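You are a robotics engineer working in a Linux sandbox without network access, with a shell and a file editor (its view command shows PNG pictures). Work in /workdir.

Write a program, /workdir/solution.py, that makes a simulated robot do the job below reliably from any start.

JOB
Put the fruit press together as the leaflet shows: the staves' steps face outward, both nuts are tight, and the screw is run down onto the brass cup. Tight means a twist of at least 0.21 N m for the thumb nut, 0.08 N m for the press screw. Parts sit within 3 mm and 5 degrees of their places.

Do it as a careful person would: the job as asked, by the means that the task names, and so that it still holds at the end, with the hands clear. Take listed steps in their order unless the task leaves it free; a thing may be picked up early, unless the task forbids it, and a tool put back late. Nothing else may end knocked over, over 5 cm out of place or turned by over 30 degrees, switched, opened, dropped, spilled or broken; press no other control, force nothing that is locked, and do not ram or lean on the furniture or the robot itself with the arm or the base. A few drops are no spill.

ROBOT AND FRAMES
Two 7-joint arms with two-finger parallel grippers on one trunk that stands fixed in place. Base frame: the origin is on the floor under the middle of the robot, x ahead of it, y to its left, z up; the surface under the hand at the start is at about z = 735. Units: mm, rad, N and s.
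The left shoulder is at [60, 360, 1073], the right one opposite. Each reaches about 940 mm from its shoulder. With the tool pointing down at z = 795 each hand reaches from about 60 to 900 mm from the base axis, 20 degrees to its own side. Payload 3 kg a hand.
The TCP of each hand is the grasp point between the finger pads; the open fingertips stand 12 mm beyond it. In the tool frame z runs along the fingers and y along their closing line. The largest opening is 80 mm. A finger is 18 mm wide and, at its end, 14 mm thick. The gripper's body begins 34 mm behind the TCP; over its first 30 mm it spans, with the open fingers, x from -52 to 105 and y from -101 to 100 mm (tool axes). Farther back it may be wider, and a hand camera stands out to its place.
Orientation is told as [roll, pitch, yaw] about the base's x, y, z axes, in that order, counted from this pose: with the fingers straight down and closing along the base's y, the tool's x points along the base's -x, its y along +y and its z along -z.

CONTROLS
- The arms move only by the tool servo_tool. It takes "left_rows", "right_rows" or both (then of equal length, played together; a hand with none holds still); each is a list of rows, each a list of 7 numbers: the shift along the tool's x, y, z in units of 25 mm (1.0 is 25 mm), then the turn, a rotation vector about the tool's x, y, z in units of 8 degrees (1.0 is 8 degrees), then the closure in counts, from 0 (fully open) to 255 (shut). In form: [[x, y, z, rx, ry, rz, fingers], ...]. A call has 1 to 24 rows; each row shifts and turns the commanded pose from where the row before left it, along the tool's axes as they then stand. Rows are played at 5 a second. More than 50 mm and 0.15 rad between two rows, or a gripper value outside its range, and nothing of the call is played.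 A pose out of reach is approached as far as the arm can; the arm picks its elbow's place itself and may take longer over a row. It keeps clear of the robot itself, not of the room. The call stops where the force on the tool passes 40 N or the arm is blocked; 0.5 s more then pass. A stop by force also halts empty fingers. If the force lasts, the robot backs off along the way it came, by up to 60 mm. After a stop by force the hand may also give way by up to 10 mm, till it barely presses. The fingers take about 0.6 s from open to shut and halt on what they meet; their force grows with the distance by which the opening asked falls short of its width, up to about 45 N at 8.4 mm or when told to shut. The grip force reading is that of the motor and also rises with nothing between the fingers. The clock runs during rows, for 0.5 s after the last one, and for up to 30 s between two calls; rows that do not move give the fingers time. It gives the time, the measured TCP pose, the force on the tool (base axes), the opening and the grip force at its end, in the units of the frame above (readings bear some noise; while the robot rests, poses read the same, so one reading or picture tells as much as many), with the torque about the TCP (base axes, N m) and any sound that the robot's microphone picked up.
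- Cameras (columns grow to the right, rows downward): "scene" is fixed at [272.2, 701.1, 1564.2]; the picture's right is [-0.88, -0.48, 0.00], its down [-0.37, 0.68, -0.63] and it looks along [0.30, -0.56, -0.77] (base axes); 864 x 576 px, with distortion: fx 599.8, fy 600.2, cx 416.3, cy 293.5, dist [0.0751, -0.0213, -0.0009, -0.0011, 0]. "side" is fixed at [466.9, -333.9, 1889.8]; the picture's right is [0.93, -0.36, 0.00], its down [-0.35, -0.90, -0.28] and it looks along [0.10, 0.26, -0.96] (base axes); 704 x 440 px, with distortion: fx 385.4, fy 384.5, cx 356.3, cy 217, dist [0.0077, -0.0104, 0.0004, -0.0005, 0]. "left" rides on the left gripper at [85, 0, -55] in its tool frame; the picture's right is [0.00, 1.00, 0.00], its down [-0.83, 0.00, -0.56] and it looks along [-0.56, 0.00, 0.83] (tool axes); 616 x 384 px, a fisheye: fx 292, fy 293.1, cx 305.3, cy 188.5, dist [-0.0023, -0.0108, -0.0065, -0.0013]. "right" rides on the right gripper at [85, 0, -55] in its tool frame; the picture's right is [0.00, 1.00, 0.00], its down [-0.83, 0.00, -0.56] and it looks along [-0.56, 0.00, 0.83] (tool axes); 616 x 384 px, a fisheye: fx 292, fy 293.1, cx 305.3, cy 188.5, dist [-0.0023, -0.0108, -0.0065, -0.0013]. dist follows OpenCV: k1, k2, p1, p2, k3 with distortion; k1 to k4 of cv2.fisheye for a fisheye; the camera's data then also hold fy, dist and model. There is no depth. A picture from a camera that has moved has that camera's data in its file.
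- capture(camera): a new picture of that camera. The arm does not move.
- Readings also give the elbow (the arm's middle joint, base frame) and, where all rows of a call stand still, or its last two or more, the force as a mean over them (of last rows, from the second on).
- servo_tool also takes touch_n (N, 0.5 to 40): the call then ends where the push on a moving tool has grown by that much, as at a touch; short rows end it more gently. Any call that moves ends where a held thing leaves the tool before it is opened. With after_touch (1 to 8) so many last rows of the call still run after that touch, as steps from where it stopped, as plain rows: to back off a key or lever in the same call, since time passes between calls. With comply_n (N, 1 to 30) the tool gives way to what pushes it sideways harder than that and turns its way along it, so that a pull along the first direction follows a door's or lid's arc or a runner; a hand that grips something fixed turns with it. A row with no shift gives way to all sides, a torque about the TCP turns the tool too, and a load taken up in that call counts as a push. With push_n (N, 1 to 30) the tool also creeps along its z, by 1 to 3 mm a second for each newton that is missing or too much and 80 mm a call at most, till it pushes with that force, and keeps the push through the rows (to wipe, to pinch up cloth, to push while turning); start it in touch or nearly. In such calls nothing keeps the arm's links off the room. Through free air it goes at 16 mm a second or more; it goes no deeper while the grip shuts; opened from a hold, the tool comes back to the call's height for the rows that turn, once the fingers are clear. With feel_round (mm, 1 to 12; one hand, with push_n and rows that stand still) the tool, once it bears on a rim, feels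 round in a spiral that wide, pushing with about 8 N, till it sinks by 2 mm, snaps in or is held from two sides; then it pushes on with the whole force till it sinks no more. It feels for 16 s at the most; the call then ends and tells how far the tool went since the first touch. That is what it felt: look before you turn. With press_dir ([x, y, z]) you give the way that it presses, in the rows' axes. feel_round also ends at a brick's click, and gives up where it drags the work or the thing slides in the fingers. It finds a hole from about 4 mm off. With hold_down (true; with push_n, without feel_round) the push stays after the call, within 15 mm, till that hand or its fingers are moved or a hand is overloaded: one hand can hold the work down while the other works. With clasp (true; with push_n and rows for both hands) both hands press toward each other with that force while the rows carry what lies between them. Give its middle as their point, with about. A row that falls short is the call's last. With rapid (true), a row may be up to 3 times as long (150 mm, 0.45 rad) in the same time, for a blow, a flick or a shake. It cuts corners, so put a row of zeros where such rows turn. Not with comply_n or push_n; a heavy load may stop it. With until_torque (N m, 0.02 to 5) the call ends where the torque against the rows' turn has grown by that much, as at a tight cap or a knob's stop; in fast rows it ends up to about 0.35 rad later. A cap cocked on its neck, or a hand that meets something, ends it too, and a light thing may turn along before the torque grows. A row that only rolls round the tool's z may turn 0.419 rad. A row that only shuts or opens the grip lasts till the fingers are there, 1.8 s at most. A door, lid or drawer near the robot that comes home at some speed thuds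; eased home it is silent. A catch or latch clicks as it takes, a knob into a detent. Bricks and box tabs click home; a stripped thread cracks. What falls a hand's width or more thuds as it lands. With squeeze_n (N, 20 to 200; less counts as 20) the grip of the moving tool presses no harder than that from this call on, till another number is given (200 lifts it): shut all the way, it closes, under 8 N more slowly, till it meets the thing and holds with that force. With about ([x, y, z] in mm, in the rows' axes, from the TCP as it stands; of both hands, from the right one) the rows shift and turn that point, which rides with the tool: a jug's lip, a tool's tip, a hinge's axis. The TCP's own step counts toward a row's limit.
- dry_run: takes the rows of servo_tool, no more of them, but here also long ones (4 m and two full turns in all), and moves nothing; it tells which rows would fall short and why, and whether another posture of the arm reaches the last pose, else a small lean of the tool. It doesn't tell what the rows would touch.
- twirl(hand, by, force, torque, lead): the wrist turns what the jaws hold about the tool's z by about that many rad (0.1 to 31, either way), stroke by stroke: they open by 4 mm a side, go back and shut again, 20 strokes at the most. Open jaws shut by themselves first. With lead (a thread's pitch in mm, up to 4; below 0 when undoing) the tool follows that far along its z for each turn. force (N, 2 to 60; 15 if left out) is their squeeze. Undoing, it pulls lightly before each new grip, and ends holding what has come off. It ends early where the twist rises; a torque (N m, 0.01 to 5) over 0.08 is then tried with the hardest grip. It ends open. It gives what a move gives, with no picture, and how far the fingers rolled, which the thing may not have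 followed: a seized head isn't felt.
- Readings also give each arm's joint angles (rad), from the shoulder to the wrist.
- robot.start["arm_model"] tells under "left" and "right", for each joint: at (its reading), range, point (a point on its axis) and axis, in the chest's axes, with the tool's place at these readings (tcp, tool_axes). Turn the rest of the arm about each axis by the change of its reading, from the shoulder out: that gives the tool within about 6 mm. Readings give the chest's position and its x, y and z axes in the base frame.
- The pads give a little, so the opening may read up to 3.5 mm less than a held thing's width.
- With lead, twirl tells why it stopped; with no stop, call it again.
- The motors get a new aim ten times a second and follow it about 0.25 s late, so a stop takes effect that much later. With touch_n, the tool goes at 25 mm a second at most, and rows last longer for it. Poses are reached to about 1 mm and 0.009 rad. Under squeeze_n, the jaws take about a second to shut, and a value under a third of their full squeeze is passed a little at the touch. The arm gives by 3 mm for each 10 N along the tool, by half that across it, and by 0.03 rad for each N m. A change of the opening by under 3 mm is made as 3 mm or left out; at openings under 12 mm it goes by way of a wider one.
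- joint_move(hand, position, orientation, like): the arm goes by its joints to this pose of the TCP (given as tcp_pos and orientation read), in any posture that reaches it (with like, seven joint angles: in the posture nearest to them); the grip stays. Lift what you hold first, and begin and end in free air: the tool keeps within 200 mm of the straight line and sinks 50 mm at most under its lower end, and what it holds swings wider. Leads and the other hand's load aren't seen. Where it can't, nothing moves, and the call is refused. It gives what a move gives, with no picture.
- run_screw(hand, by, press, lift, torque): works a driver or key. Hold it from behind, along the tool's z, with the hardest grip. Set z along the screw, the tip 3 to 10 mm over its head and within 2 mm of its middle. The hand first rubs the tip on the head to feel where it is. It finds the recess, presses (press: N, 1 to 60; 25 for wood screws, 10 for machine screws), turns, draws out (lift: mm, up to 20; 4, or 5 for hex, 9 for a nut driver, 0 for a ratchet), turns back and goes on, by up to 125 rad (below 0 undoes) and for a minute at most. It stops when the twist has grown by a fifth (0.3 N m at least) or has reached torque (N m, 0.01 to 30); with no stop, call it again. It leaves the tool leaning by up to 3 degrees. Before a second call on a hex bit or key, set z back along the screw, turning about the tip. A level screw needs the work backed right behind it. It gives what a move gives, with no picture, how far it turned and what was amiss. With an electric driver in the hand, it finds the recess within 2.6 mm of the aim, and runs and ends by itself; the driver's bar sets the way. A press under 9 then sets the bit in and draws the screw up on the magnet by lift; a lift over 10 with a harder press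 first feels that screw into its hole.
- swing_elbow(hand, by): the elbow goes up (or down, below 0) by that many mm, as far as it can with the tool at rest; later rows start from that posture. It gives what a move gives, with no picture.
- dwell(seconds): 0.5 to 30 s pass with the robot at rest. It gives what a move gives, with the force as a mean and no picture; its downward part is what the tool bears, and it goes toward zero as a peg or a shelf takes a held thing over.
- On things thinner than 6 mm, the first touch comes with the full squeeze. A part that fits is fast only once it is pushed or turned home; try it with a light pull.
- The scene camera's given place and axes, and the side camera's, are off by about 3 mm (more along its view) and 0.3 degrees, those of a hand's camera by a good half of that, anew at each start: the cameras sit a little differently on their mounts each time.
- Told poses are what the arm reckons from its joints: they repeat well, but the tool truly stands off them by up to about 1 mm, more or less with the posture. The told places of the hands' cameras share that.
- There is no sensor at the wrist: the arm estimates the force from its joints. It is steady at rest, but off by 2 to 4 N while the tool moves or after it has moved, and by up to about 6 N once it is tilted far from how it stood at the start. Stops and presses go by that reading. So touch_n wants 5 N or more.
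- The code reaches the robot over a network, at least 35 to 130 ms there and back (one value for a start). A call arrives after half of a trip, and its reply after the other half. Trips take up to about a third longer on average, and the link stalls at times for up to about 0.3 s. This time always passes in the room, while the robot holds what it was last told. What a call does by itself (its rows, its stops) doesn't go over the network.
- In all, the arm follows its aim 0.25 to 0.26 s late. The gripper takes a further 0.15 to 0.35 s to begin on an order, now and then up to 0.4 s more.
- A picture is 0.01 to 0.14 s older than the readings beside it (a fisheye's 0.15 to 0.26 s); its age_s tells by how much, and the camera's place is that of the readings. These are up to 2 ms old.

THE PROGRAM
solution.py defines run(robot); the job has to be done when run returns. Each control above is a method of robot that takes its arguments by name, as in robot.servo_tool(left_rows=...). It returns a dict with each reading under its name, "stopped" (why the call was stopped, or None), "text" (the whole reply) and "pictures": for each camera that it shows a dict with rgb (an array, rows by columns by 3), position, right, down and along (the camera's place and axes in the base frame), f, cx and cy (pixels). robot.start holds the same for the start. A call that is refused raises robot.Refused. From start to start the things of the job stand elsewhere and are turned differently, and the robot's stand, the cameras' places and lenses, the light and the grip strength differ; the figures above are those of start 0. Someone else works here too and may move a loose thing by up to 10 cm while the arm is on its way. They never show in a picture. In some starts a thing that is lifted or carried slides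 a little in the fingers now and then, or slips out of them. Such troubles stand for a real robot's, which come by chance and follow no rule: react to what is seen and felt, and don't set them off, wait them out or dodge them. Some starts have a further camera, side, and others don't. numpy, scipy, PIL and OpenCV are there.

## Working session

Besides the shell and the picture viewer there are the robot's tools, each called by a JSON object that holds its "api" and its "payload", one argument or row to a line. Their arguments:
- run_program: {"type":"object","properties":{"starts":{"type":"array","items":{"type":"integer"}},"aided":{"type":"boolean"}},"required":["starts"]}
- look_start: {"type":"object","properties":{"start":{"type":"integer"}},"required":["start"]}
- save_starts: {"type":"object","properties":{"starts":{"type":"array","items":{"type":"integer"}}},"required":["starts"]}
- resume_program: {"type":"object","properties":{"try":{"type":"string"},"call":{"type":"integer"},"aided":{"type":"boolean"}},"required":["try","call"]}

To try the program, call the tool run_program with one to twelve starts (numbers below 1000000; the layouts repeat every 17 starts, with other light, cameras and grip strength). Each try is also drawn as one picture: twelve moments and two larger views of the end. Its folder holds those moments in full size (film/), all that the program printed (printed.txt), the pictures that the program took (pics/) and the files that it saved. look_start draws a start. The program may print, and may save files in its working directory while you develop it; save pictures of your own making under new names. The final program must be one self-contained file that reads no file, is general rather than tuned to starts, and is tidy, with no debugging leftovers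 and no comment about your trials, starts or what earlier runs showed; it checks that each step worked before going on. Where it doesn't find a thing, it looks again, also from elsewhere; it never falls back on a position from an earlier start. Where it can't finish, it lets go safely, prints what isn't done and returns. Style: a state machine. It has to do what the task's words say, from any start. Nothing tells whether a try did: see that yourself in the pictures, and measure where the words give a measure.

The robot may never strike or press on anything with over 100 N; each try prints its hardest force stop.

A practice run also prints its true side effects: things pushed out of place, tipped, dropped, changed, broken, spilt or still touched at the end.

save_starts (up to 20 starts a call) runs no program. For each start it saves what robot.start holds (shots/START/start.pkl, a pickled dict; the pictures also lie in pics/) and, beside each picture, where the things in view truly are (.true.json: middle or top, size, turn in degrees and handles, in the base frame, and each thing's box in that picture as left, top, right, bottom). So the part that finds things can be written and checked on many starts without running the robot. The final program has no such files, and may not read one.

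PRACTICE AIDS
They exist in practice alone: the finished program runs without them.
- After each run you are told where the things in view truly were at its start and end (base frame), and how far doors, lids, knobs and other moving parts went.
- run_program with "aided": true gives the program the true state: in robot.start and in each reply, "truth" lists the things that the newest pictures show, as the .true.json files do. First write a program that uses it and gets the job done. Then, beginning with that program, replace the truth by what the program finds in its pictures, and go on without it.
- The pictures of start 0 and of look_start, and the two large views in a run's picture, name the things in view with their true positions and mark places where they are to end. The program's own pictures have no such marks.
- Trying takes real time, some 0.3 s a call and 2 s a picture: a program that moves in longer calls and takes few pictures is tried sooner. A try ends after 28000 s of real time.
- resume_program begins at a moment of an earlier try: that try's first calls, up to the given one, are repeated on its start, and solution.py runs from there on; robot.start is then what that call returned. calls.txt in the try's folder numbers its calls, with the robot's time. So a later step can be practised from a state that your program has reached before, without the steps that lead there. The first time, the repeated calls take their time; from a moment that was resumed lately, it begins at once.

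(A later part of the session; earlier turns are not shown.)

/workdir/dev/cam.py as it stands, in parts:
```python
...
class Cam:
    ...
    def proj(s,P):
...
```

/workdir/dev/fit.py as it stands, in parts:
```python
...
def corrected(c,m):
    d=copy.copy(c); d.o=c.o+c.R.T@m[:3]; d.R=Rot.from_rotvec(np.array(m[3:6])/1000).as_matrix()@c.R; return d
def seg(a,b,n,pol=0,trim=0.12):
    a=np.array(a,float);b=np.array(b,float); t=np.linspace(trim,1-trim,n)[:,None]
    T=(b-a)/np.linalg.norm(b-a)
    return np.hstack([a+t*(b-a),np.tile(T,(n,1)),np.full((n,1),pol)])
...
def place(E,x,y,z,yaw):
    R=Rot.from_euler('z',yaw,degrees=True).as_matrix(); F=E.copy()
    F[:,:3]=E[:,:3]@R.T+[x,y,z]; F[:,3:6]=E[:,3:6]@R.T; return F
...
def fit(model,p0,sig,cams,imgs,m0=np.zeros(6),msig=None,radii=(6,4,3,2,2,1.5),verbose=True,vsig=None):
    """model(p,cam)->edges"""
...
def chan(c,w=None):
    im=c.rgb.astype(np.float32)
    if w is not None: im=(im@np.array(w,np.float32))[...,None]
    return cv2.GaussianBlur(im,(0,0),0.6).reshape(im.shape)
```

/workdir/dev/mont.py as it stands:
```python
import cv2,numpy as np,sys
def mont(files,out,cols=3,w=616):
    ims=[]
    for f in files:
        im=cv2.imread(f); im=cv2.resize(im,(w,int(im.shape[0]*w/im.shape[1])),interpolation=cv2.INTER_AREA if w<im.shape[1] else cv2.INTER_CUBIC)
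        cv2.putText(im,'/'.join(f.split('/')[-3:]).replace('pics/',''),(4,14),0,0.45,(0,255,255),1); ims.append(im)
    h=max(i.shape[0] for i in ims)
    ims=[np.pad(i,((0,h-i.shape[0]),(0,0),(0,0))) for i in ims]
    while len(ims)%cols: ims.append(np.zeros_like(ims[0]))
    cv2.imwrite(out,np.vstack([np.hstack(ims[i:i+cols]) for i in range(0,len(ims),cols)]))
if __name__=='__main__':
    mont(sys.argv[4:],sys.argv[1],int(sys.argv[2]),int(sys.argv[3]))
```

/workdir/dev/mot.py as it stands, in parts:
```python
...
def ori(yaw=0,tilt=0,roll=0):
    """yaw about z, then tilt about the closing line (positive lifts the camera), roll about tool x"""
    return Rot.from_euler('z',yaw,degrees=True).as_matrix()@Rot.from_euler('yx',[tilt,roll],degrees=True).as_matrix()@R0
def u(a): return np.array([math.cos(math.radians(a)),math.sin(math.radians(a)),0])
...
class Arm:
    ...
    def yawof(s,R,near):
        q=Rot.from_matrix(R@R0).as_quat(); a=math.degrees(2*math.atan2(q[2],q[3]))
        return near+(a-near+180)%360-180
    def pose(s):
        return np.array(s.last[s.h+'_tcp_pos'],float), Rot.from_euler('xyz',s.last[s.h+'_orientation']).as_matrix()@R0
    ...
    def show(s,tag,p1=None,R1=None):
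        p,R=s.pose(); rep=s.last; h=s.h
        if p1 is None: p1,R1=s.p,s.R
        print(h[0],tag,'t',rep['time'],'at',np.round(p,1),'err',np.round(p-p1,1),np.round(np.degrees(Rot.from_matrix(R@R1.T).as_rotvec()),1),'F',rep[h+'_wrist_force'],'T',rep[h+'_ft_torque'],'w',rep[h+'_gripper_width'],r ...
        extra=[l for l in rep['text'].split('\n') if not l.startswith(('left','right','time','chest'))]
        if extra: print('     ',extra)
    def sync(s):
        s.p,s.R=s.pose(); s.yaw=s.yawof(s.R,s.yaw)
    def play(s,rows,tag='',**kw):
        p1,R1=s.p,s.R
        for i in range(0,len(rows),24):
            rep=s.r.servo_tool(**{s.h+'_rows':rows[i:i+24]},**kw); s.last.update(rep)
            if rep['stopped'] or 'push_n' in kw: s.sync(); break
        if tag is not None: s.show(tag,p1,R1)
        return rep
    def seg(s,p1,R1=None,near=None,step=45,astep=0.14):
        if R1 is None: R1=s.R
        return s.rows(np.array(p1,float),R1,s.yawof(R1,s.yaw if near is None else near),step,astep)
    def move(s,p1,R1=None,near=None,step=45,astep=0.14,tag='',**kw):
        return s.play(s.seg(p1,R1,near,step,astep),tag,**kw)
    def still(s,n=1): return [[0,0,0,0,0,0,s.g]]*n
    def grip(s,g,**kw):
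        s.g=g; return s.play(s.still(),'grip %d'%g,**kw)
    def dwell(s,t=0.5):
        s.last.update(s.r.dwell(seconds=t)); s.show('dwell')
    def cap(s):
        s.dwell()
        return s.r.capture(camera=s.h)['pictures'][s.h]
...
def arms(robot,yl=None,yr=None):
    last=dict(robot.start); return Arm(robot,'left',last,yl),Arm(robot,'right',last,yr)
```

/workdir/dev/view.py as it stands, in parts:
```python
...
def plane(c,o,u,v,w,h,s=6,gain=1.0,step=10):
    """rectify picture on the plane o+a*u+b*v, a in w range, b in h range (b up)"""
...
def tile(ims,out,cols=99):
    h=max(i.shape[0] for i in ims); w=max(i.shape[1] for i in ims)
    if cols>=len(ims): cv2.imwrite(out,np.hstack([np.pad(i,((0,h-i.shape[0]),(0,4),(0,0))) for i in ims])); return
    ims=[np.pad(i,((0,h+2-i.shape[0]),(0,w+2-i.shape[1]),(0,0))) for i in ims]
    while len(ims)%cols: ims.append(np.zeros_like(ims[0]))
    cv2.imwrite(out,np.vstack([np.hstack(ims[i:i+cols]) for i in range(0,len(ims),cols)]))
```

View /workdir/out/a.png

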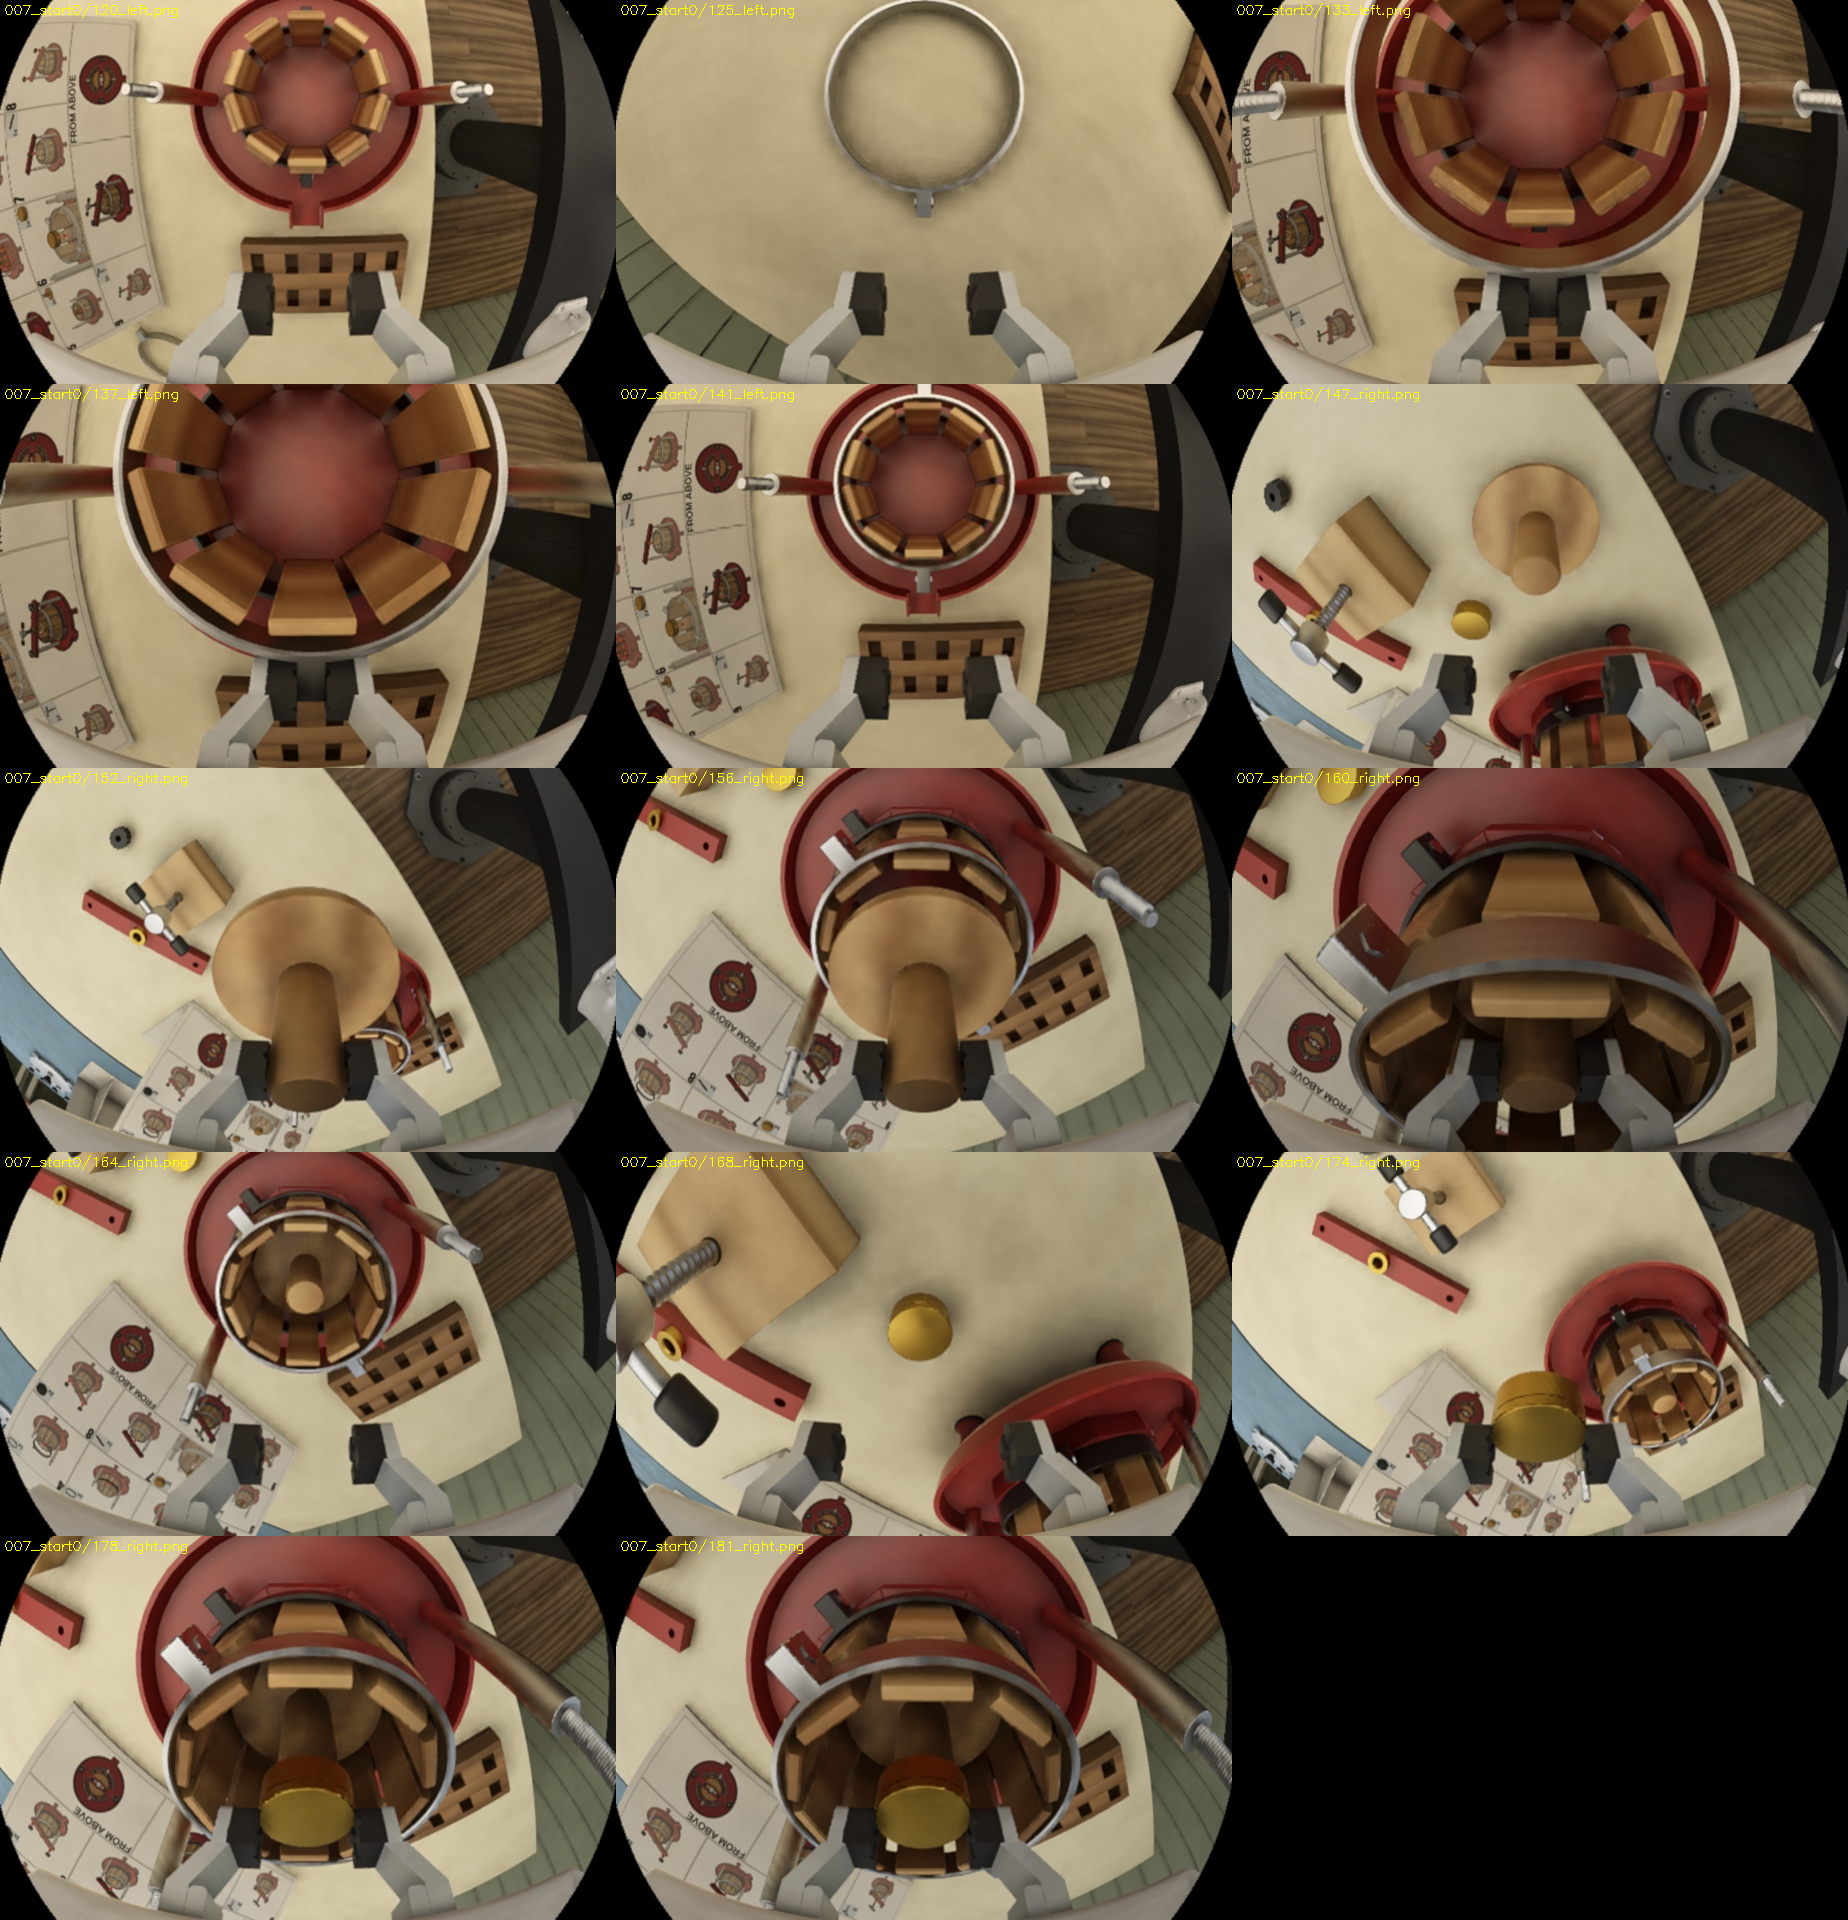

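```bash
cd /workdir && tail -3 runs/007_start0/calls.txt; cd dev; cat > t.py <<'EOF'
from fit import *
# calibrate the right camera on known ring, then measure nut and screw
d='../runs/003_start0/pics/'
cams=[C(d+f'0{i}_right.png') for i in (42,45,47,50,54,56,59)]
def model(p,c):
    x,y,z,yaw,r,w,t=p; E=[]
    q=[(r-t/2,-w/2,0),(r+t/2,-w/2,0),(r+t/2,w/2,0),(r-t/2,w/2,0)]
    e=np.vstack([seg(q[i],q[(i+1)%4],(3,6)[i%2],-1,0.2) for i in range(4)])
    return np.vstack([place(place(e,0,0,0,18+36*k),x,y,z,yaw) for k in range(10)])
imgs=[chan(c,[1,0,0]) for c in cams]
p,m=fit(model,[581,-121,798,-3,56,26.6,14.6],[5,5,.05,3,3,2,2],cams,imgs,msig=[2,2,2,3,3,3],radii=(10,8,6,6,4,3,2,2,1.5))
p,m=fit(model,p,[5,5,.05,3,3,2,2],cams,imgs,m0=m,msig=[2,2,2,3,3,3],radii=(2,1.5),vsig=[.3,.3,.3,1,1,1])
np.save('m0r.npy',m)
cs={i:corrected(C(d+f'0{i}_right.png'),m) for i in (63,65,70,72,76,81,84,89,91)}
X=[1,0,0];Y=[0,1,0]
tile([plane(cs[i],[491,-505,751],X,Y,(-30,30),(-30,30),7,1.8) for i in (63,89,91)]+[plane(cs[i],[664,-514,751],X,Y,(-30,30),(-30,30),7,1.8) for i in (70,)]+[plane(cs[i],[634,-395,858],X,Y,(-60,60),(-60,60),3.5,1.2) for i in (70,72,76)]+[plane(cs[i],[754,-402,761],X,Y,(-30,30),(-30,30),7,1.2) for i in (84,)],'../out/a.png',4)
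EOF
python3 t.py
```

```text
146 308.7 s servo_tool
147 309.8 s dwell
148 309.9 s capture
p [ 581.63 -122.07  798.     -3.44   56.04   26.56   14.63] 
 sd [0.05 0.06 0.05 0.05 0.05 0.08 0.06] 
 m [ -2.65  -0.86  -3.46  -1.71 -10.64  -2.22] [0.22 0.2  0.17 0.76 0.84 0.56] n 1218 med 0.37772834749137096
p [ 581.78 -122.43  798.     -3.49   56.02   26.6    14.67] 
 sd [0.21 0.21 0.05 0.13 0.16 0.09 0.06] 
 m [-1.15 -1.63 -3.2   0.99 -4.24  0.81] [0.38 0.31 0.67 1.11 1.49 1.94] n 1249 med 0.11111489771400178
[[ 0.29 -0.43  0.07 -1.29 -0.58 -0.33]
 [ 0.13 -0.11  0.06 -0.41 -0.39  0.13]
 [ 0.11 -0.06  0.24 -0.44 -0.06 -0.86]
 [-0.12  0.59 -0.22  2.23  0.18  1.12]
 [-0.51 -0.27 -0.01 -0.28  1.54  0.16]
 [ 0.02  0.49  0.14  1.31 -0.07  0.68]
 [ 0.12 -0.23 -0.28 -0.81  0.09 -0.56]]
```

View /workdir/out/a.png

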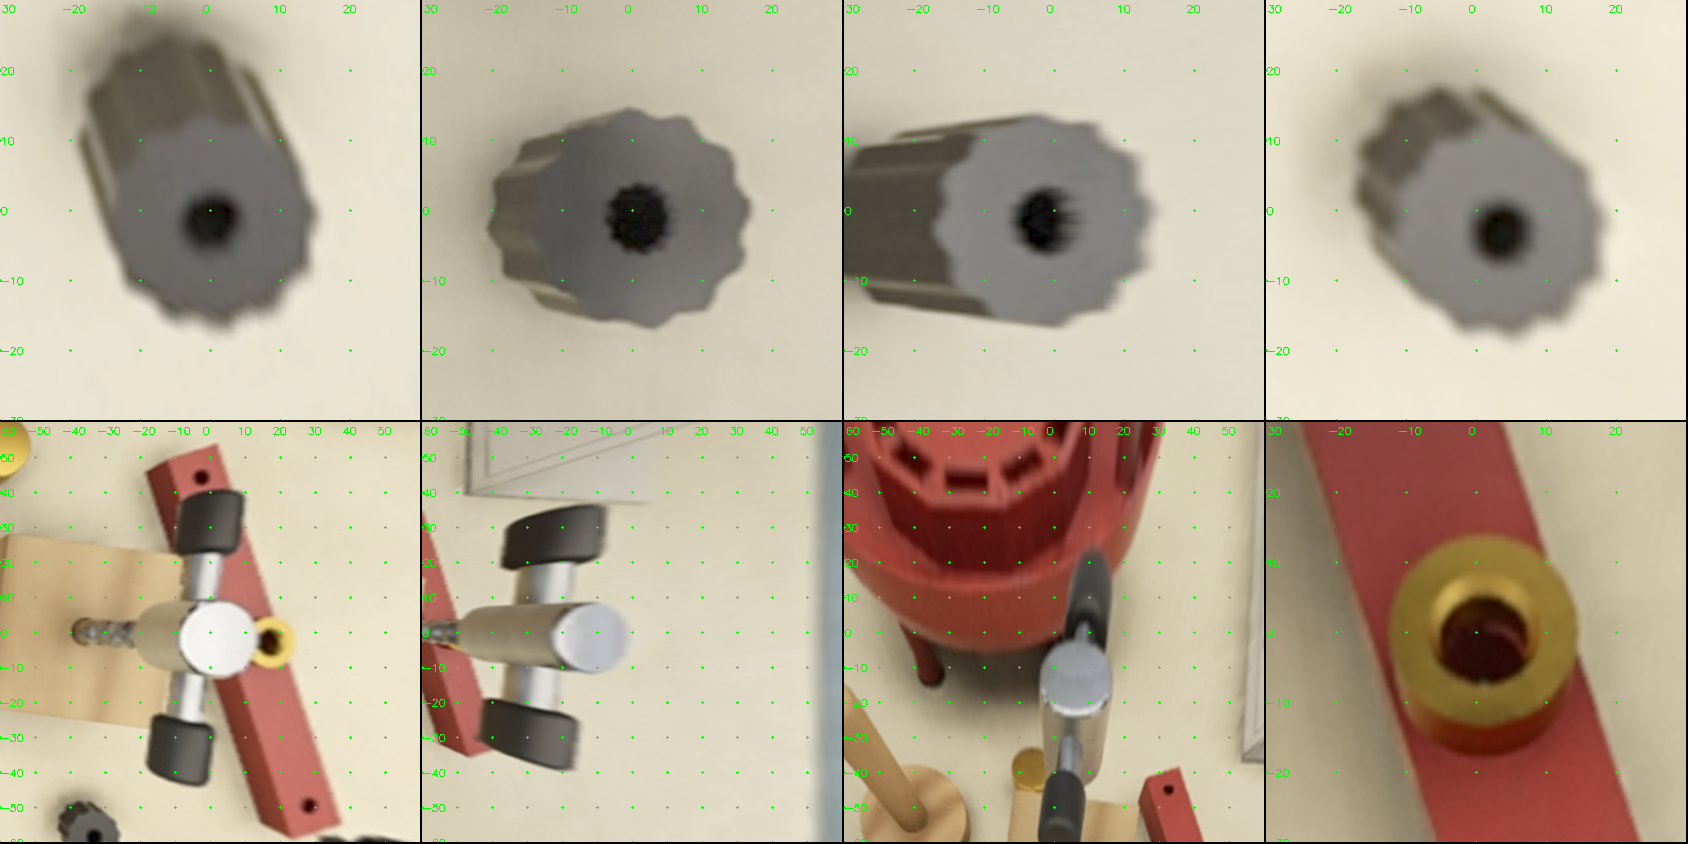

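```bash
cd /workdir/dev; cat > t.py <<'EOF'
from fit import *
d='../runs/003_start0/pics/'
m=np.load('m0r.npy')
cs={i:corrected(C(d+f'0{i}_right.png'),m) for i in (63,65,70,72,76,81,84,89,91)}
def T(o,L): 
    P,r=tri([(cs[i],cs[i].proj(np.array(o)+[a,b,0])) for i,a,b in L]); print(P.round(1),r)
T([634,-395,858],[(70,2,-2),(72,-11,-1.5),(76,6.5,-13)])
T([491,-505,751],[(63,0.2,-1.5),(89,1,-1),(91,-1.5,-1.3)])
for i in (70,72,76): print(cs[i].o)
tile([plane(cs[72],[640,-397,800],[0,1,0],[0,0,1],(-70,70),(-70,70),6,1.2),plane(cs[76],[640,-397,800],[1,0,0],[0,0,1],(-70,70),(-70,70),6,1.2)],'../out/a.png')
EOF
python3 t.py
```

```text
[ 641.2 -397.2  851.6] [array([ 0.3, -1.3]), array([0.1, 1.6]), array([-0.4, -0.8])]
[ 491.4 -506.3  750.8] [array([0.4, 0.1]), array([-0.7, -1.7]), array([0. , 1.5])]
[ 535.74620198 -391.53802619  962.22013468]
[ 501.51757794 -391.64501484  906.43580107]
[ 635.84424056 -507.04845802  912.54732818]
```

View /workdir/out/a.png

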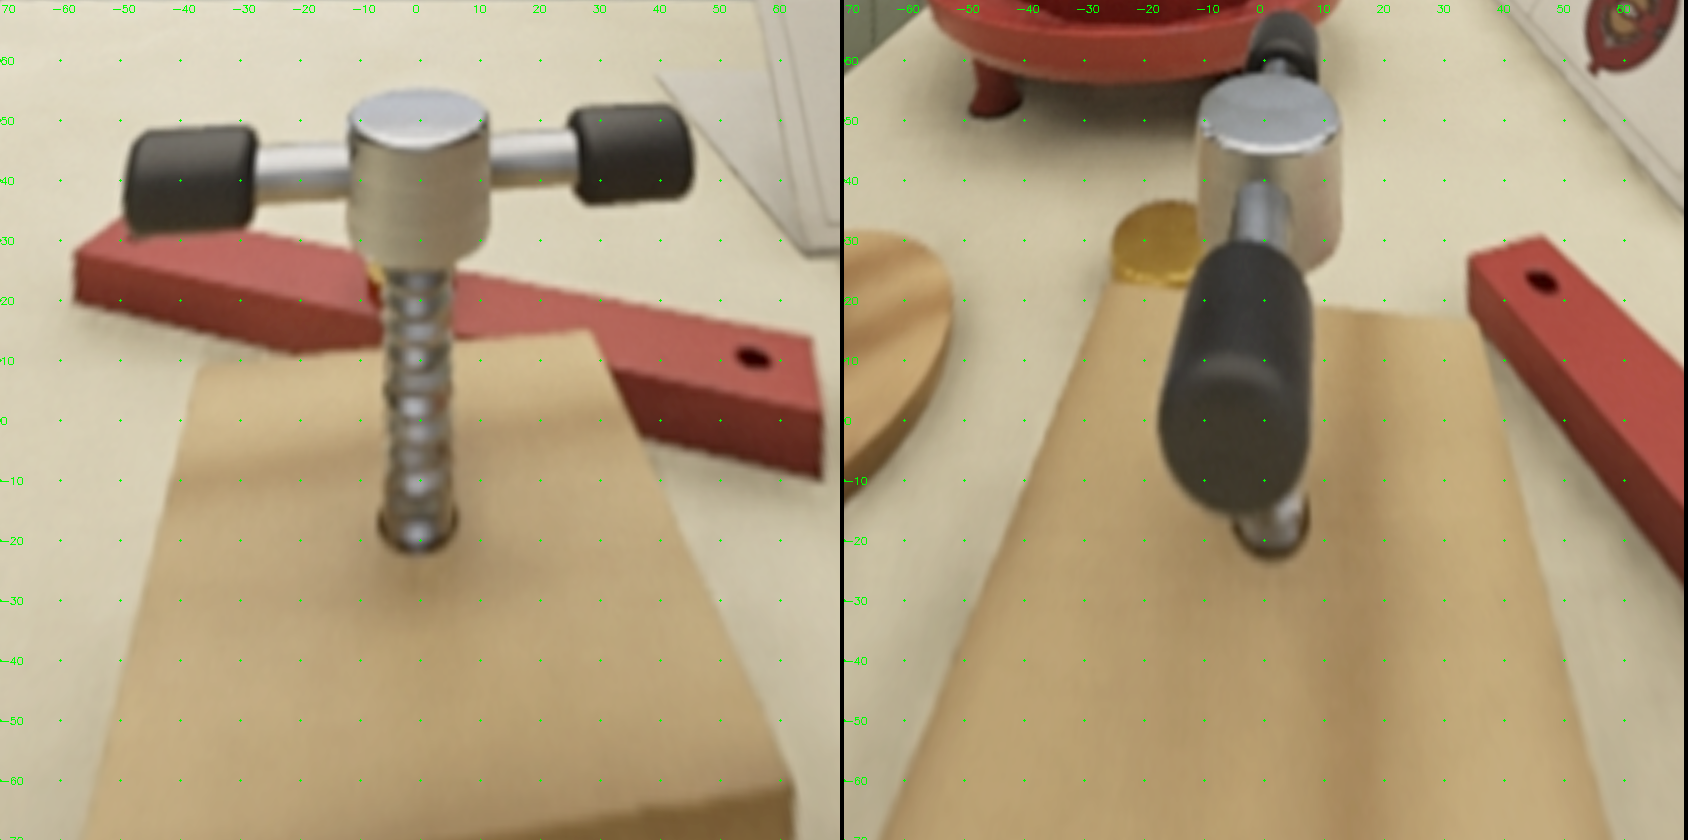

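```bash
cd /workdir && python3 - <<'EOF'
s=open('dev/mot.py').read()
s=s.replace("""        if tag is not None: s.show(tag,p1,R1)
        return rep""","""        if tag is not None: s.show(tag,p1,R1)
        if not rep['stopped'] and 'push_n' not in kw:
            p,R=s.pose(); s.p=s.p+0.6*(p-s.p); s.R=s.R@Rot.from_rotvec(0.4*Rot.from_matrix(s.R.T@R).as_rotvec()).as_matrix(); s.yaw=s.yawof(s.R,s.yaw)
        s.Rw=R1
        return rep
    def tool(s,name,**kw):
        rep=getattr(s.r,name)(hand=s.h,**kw); s.last.update(rep); s.sync(); s.show(name); return rep""")
s=s.replace("if R1 is None: R1=s.R\n","if R1 is None: R1=getattr(s,'Rw',s.R)\n        s.Rw=R1\n")
s=s.replace("        s.Rw=R1\n        return rep","        return rep")
s=s.replace("if not l.startswith(('left','right','time','chest'))","if not l.startswith(('left','right','time','chest','stops so'))")
open('dev/mot.py','w').write(s)
EOF
cat dev/mot.py > solution.py; cat >> solution.py <<'EOF'
B=np.array([580.8,-122.2,0]); by=-3.5
def run(robot):
    L,R=arms(robot)
    R.g=255
    R.play(R.still(2),'feel',push_n=6,feel_round=3); R.cap()
    R.grip(120); R.move(B+Z*1000); R.cap()
    p=np.array([754,-402,755.]); y=-72
    R.g=100
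    R.move(p+Z*250,ori(y),y); R.move(p+Z*120); R.cap(); R.move(p+Z*110); R.dwell(); R.move(p,step=10,touch_n=8); R.cap(); R.grip(255); R.move(p+Z*110); R.cap()
    R.move(p+Z*250)
    R.move(B+Z*1005,ori(by),by); R.move(B+Z*968); R.move(B+Z*966); R.cap(); R.move(B+Z*920,step=3,touch_n=6); R.cap()
    if R.pose()[0][2]>940:
        R.play(R.still(2),'feel',push_n=8,feel_round=3); R.cap()
EOF
```

```text
(no output)
```

{"api": "resume_program", "payload": {
  "try": "007_start0",
  "call": 147,
  "aided": true
}}

```text
start 0: the program ran to its end; ended at 349 s after 29 calls; force stops 1, the hardest at 40 N; side effects: press beam is still touched; picture: runs/008_start0/film.png
truly, at the start (base frame, mm): press base middle [581.0, -112.0, 837.0], turned 177.0 degrees; stave middle [487.0, 129.0, 793.0], turned -93.0 degrees; stave middle [485.0, 78.0, 793.0], turned -93.0 degrees; stave middle [529.0, 127.0, 793.0], turned -93.0 degrees; stave middle [527.0, 76.0, 793.0], turned -93.0 degrees; stave middle [571.0, 125.0, 793.0], turned -93.0 degrees; stave middle [568.0, 74.0, 793.0], turned -93.0 degrees; stave middle [613.0, 123.0, 793.0], turned -93.0 degrees; stave middle [610.0, 72.0, 793.0], turned -93.0 degrees; stave middle [655.0, 121.0, 793.0], turned -93.0 degrees; stave middle [652.0, 69.0, 793.0], turned -93.0 degrees; wide hoop middle [578.0, 395.0, 743.0], turned 106.0 degrees; narrow hoop middle [853.0, 285.0, 743.0], turned 122.0 degrees; pressing plate middle [505.0, -325.0, 771.0], turned -95.0 degrees; thrust cup middle [610.0, -289.0, 743.0], turned -116.0 degrees; press beam middle [754.0, -402.0, 748.0], turned -72.0 degrees
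truly, at the end (base frame, mm): press base middle [581.0, -112.0, 837.0], turned 177.0 degrees; stave middle [634.0, -108.0, 830.0], turned 105.0 degrees; stave middle [584.0, -66.0, 830.0], turned 177.0 degrees; stave middle [616.0, -79.0, 830.0], turned 140.0 degrees; stave middle [550.0, -75.0, 830.0], turned -147.0 degrees; stave middle [526.0, -136.0, 830.0], turned -75.0 degrees; stave middle [528.0, -102.0, 830.0], turned -112.0 degrees; stave middle [545.0, -165.0, 830.0], turned -39.0 degrees; stave middle [610.0, -169.0, 830.0], turned 32.0 degrees; stave middle [577.0, -178.0, 830.0], turned -3.0 degrees; stave middle [632.0, -142.0, 830.0], turned 69.0 degrees; wide hoop middle [581.0, -122.0, 806.0], turned -93.0 degrees; narrow hoop middle [580.0, -121.0, 870.0], turned 86.0 degrees; pressing plate middle [579.0, -124.0, 834.0], turned -95.0 degrees; thrust cup middle [578.0, -124.0, 866.0], turned -117.0 degrees; press beam middle [581.0, -122.0, 920.0], turned -4.0 degrees
.0
r dwell t 318.7 at [ 580.7 -122.6  999.4] err [-0.   0.  -0.4] [-0.  0.  0.] F [2.5, 1.5, 1.5] T [-0.27, 0.28, -0.34] w 42.8 0.1
r  t 322.6 at [ 754.3 -402.  1004.7] err [ 0.3  0.  -0.3] [ 0.3  0.  -0.3] F [-0.8, 0.4, 0.2] T [-0.2, -0.03, -0.14] w 48.8 0.0
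r  t 323.8 at [ 754.1 -401.9  874.8] err [ 0.1  0.1 -0.2] [-0.2 -0.2  0. ] F [1.4, 0.3, 1.1] T [-0.14, 0.14, -0.15] w 48.8 0.0
r dwell t 324.9 at [ 753.8 -401.8  874.4] err [-0.3  0.1 -0.5] [-0.1  0.   0. ] F [1.2, -0.1, 1.5] T [-0.07, 0.12, -0.14] w 48.8 0.0
r  t 325.8 at [ 754.  -401.7  865.4] err [0.  0.3 0.4] [-0.2 -0.1  0. ] F [1.4, 1.6, 0.5] T [-0.28, 0.12, -0.2] w 48.8 0.0
r dwell t 326.9 at [ 753.9 -402.   864.3] err [-0.1 -0.2 -0.9] [-0.1 -0.   0. ] F [0.7, 1.1, 0.1] T [-0.22, 0.05, -0.18] w 48.8 0.0
r  t 332.0 at [ 753.  -401.9  754.2] err [-1.   0.1 -0.8] [-0.2 -0.1  0. ] F [0.9, 0.1, 1.8] T [-0.26, 0.21, -0.28] w 48.8 0.0
r dwell t 333.1 at [ 753.1 -401.7  754.5] err [-0.3  0.2 -0. ] [ 0.1  0.  -0. ] F [1.2, 1.1, 0.6] T [-0.31, 0.27, -0.25] w 48.8 0.1
r grip 255 t 334.9 at [ 753.3 -402.2  754.6] err [-0.1 -0.3  0.1] [0.3 0.1 0. ] F [1.4, -0.2, 0.5] T [0.05, 0.41, -0.13] w 29.9 45.5
r  t 336.3 at [ 754.2 -401.8  864.5] err [ 0.2  0.2 -0.5] [0.2 0.2 0. ] F [0.6, 1.0, -2.5] T [-0.05, 0.14, -0.19] w 29.9 44.9
r dwell t 337.4 at [ 754.3 -401.8  864.4] err [ 0.2  0.1 -0.3] [0.2 0.  0. ] F [0.7, 0.8, -2.5] T [-0.03, 0.15, -0.2] w 29.9 45.2
r  t 339.0 at [ 754.1 -402.3 1005.5] err [ 0.1 -0.3  0.5] [0.2 0.1 0. ] F [-0.6, 1.0, -2.3] T [-0.17, 0.08, -0.18] w 29.9 45.1
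r  t 341.4 at [ 580.8 -122.2 1004.2] err [ 0.   0.  -0.8] [-0.2  0.   0.2] F [0.1, -0.2, -2.6] T [-0.23, 0.07, -0.29] w 29.9 45.1
r  t 342.2 at [ 581.  -121.7  968.2] err [0.2 0.5 0.2] [-0.1 -0.1  0. ] F [1.5, 0.0, -1.4] T [-0.08, 0.36, -0.29] w 29.9 44.8
r  t 343.0 at [ 580.8 -122.   965.7] err [ 0.   0.2 -0.3] [-0.1  0.   0. ] F [1.8, -0.7, -1.8] T [-0.05, 0.35, -0.3] w 29.9 45.5
r dwell t 344.1 at [ 580.8 -122.   965.8] err [ 0.   0.1 -0. ] [-0.1  0.   0. ] F [1.8, -0.9, -2.0] T [-0.03, 0.35, -0.3] w 29.9 44.9
r  t 348.0 at [ 581.1 -122.6  926.7] err [ 0.3 -0.4  6.7] [-0.2  0.   0. ] F [1.0, -1.0, -3.5] T [0.09, 0.21, 0.06] w 29.9 44.4
      ["stopped in row 16 (right hand): the force on the tool changed by as much as was asked; the commanded pose now lies on the row's line, as far along as the tool got"]
r dwell t 349.1 at [ 581.3 -122.5  926.7] err [0.2 0.1 0. ] [ 0.1 -0.  -0. ] F [1.0, -0.2, -3.7] T [0.02, 0.18, 0.04] w 29.9 44.7
```

```bash
cd /workdir && cut -c1-190 runs/008_start0/printed.txt | head -6; tail -3 runs/008_start0/calls.txt; python3 dev/mont.py out/a.png 3 616 $(ls runs/008_start0/pics/*.png | grep -v 000_)
```

```text
r feel t 313.2 at [ 580.3 -123.5  884.3] err [ -0.4   0.  -11.4] [-0.2  0.1  0.1] F [1.1, 1.0, 0.9] T [-0.15, 0.15, -0.11] w 33.8 44.8
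      ['the right tool went since the first touch: [-0.7, 0.0, -11.0]', 'stopped in row 2 (right hand): it sank and bears again, or is held from two sides; the commanded pose is now the meas
r dwell t 314.3 at [ 580.3 -123.5  884.3] err [0. 0. 0.] [0. 0. 0.] F [0.9, 0.8, 1.0] T [-0.13, 0.15, -0.11] w 33.8 44.8
r grip 120 t 316.4 at [ 579.8 -122.4  884.4] err [-0.5  1.1  0.1] [0. 0. 0.] F [1.0, 0.5, 0.8] T [-0.11, 0.18, -0.11] w 42.8 0.1
r  t 317.6 at [ 580.7 -122.9  999.6] err [-0.1 -0.7 -0.4] [ 0.  -0.  -0.1] F [2.5, 1.5, 1.3] T [-0.27, 0.28, -0.34] w 42.8 0.0
r dwell t 318.7 at [ 580.7 -122.6  999.4] err [-0.   0.  -0.4] [-0.  0.  0.] F [2.5, 1.5, 1.5] T [-0.27, 0.28, -0.34] w 42.8 0.1
174 348.0 s servo_tool
175 349.1 s dwell
176 349.2 s capture
```

View /workdir/out/a.png

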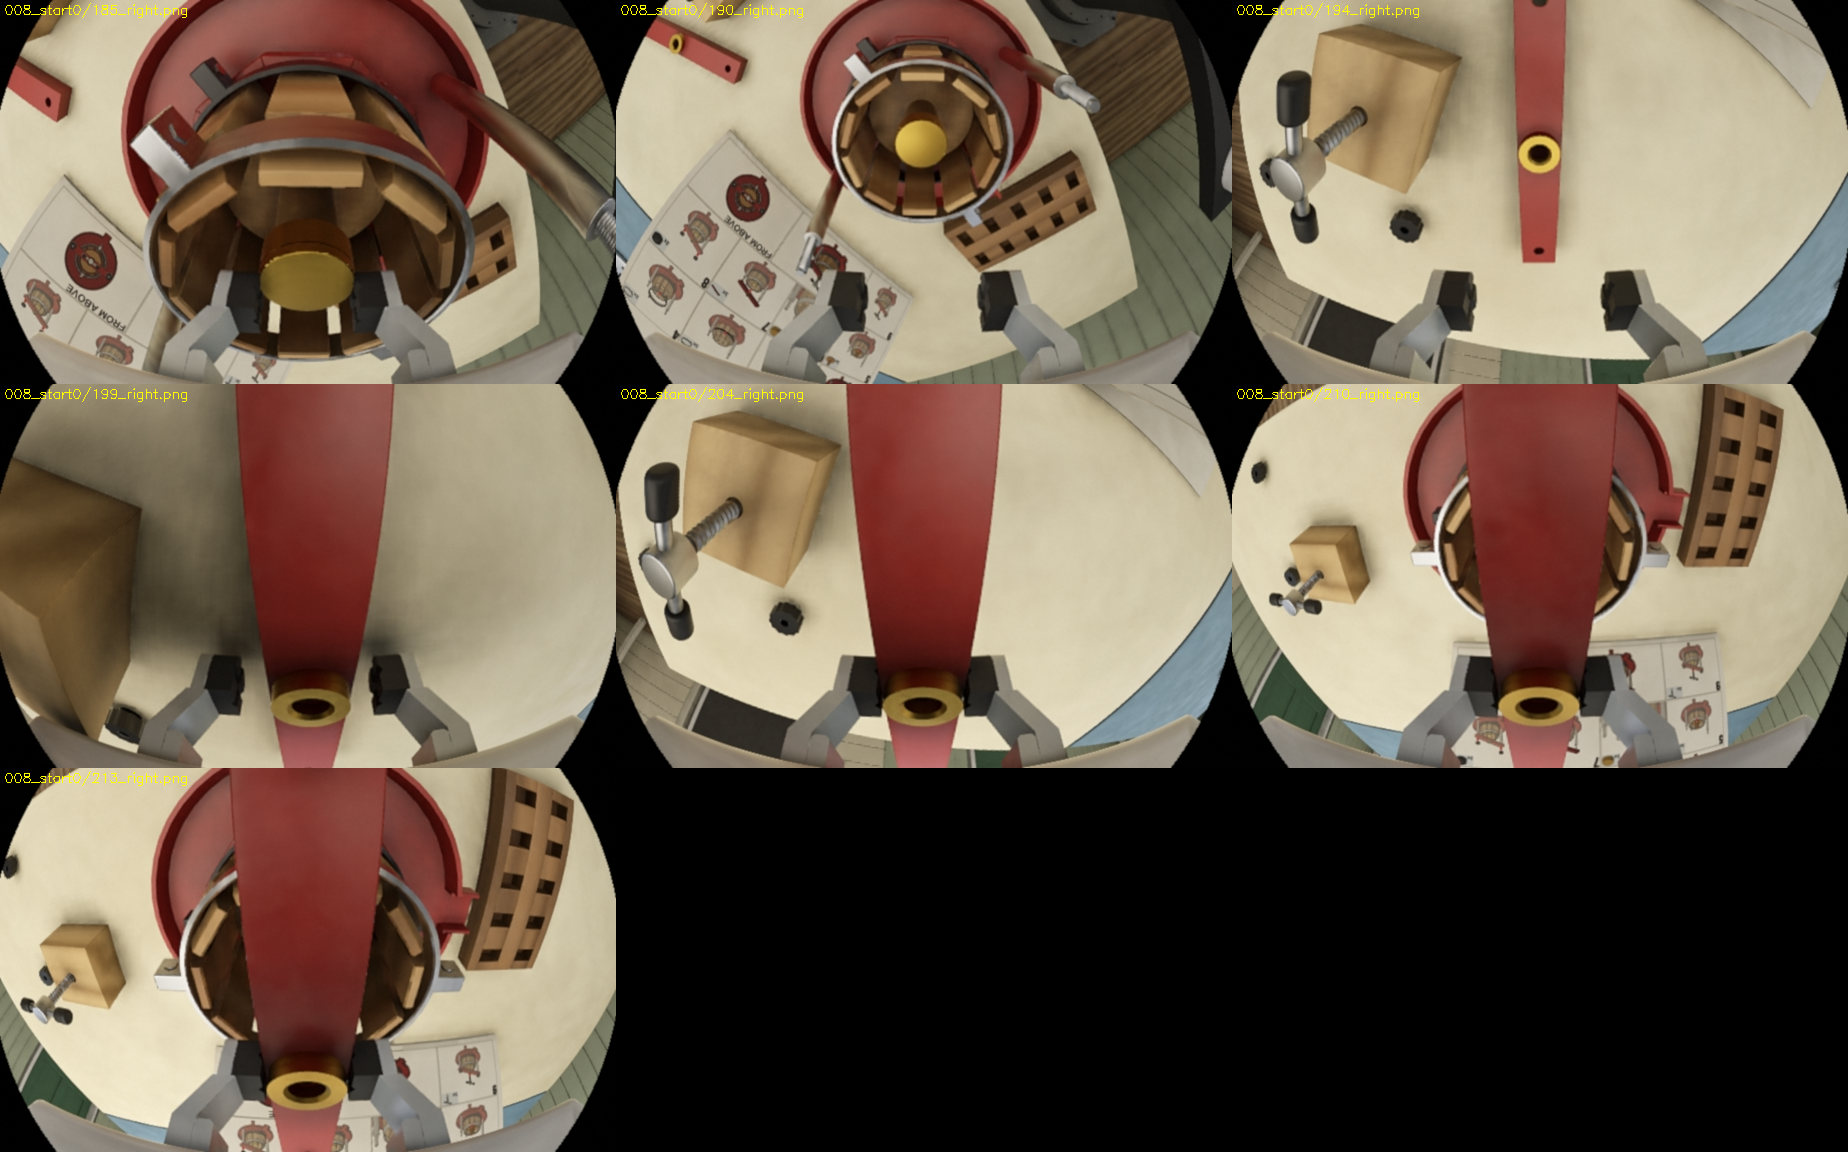

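```bash
cd /workdir/dev; cat > t.py <<'EOF'
from fit import *
m=np.load('m0r.npy')
a=corrected(C('../runs/007_start0/pics/156_right.png'),m)
b=corrected(C('../runs/007_start0/pics/178_right.png'),m)
c=corrected(C('../runs/003_start0/pics/042_right.png'),m)
d=corrected(C('../runs/003_start0/pics/072_right.png'),m)
P=np.array([483,-116.2,920])
def side(c,P,w=(-20,20),h=(-25,35)):
    v=P-c.o; v[2]=0; v/=np.linalg.norm(v); return plane(c,P,[v[1],-v[0],0],[0,0,1],w,h,12,1.0,5)
tile([side(a,P),side(b,P),side(d,np.array([640,-397,805.]))],'../out/a.png')
EOF
python3 t.py
```

```text
(no output)
```

View /workdir/out/a.png

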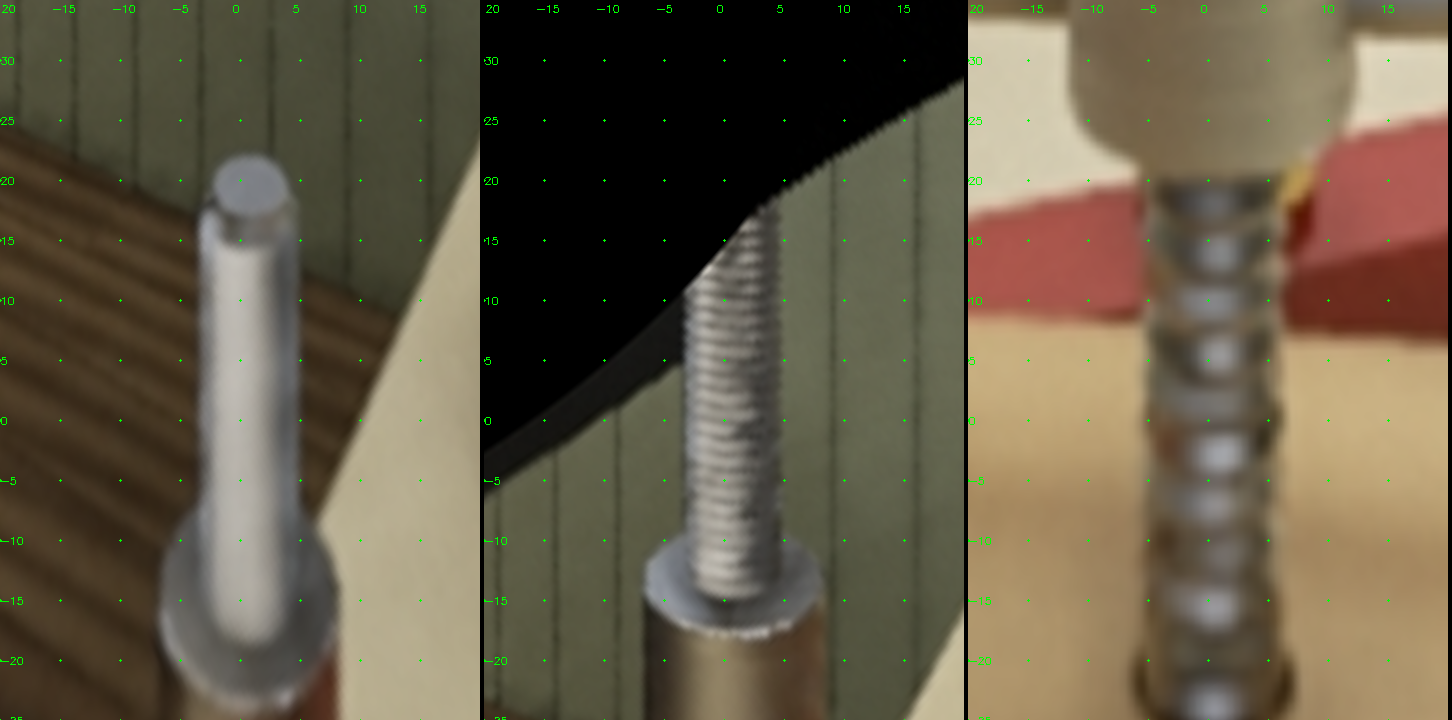

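```bash
cd /workdir && cat dev/mot.py > solution.py; cat >> solution.py <<'EOF'
B=np.array([580.8,-122.2,0]); by=-3.5
def run(robot):
    L,R=arms(robot)
    R.g=255
    R.grip(120); R.move(B+Z*1030); R.cap()
    p=np.array([491.4,-506.3,749.]); y=0
    R.g=100
    R.move(p+Z*280,ori(y),y); R.move(p+Z*80); R.cap(); R.move(p+Z*20); R.move(p,step=10,touch_n=8); R.cap(); R.grip(255); R.move(p+Z*280)
    t=B-98*u(by)
    R.move(t+Z*1030); R.move(t+Z*990); R.cap(); R.move(t+Z*962); R.cap(); R.move(t+Z*940,step=2,touch_n=5); R.cap()
    R.play(R.still(2),'feel',push_n=6,feel_round=2)
    for i in range(4):
        rep=R.tool('twirl',by=31,lead=1.25,torque=0.3); print(rep['right_joint angles']); R.cap()
EOF
```

```text
(no output)
```

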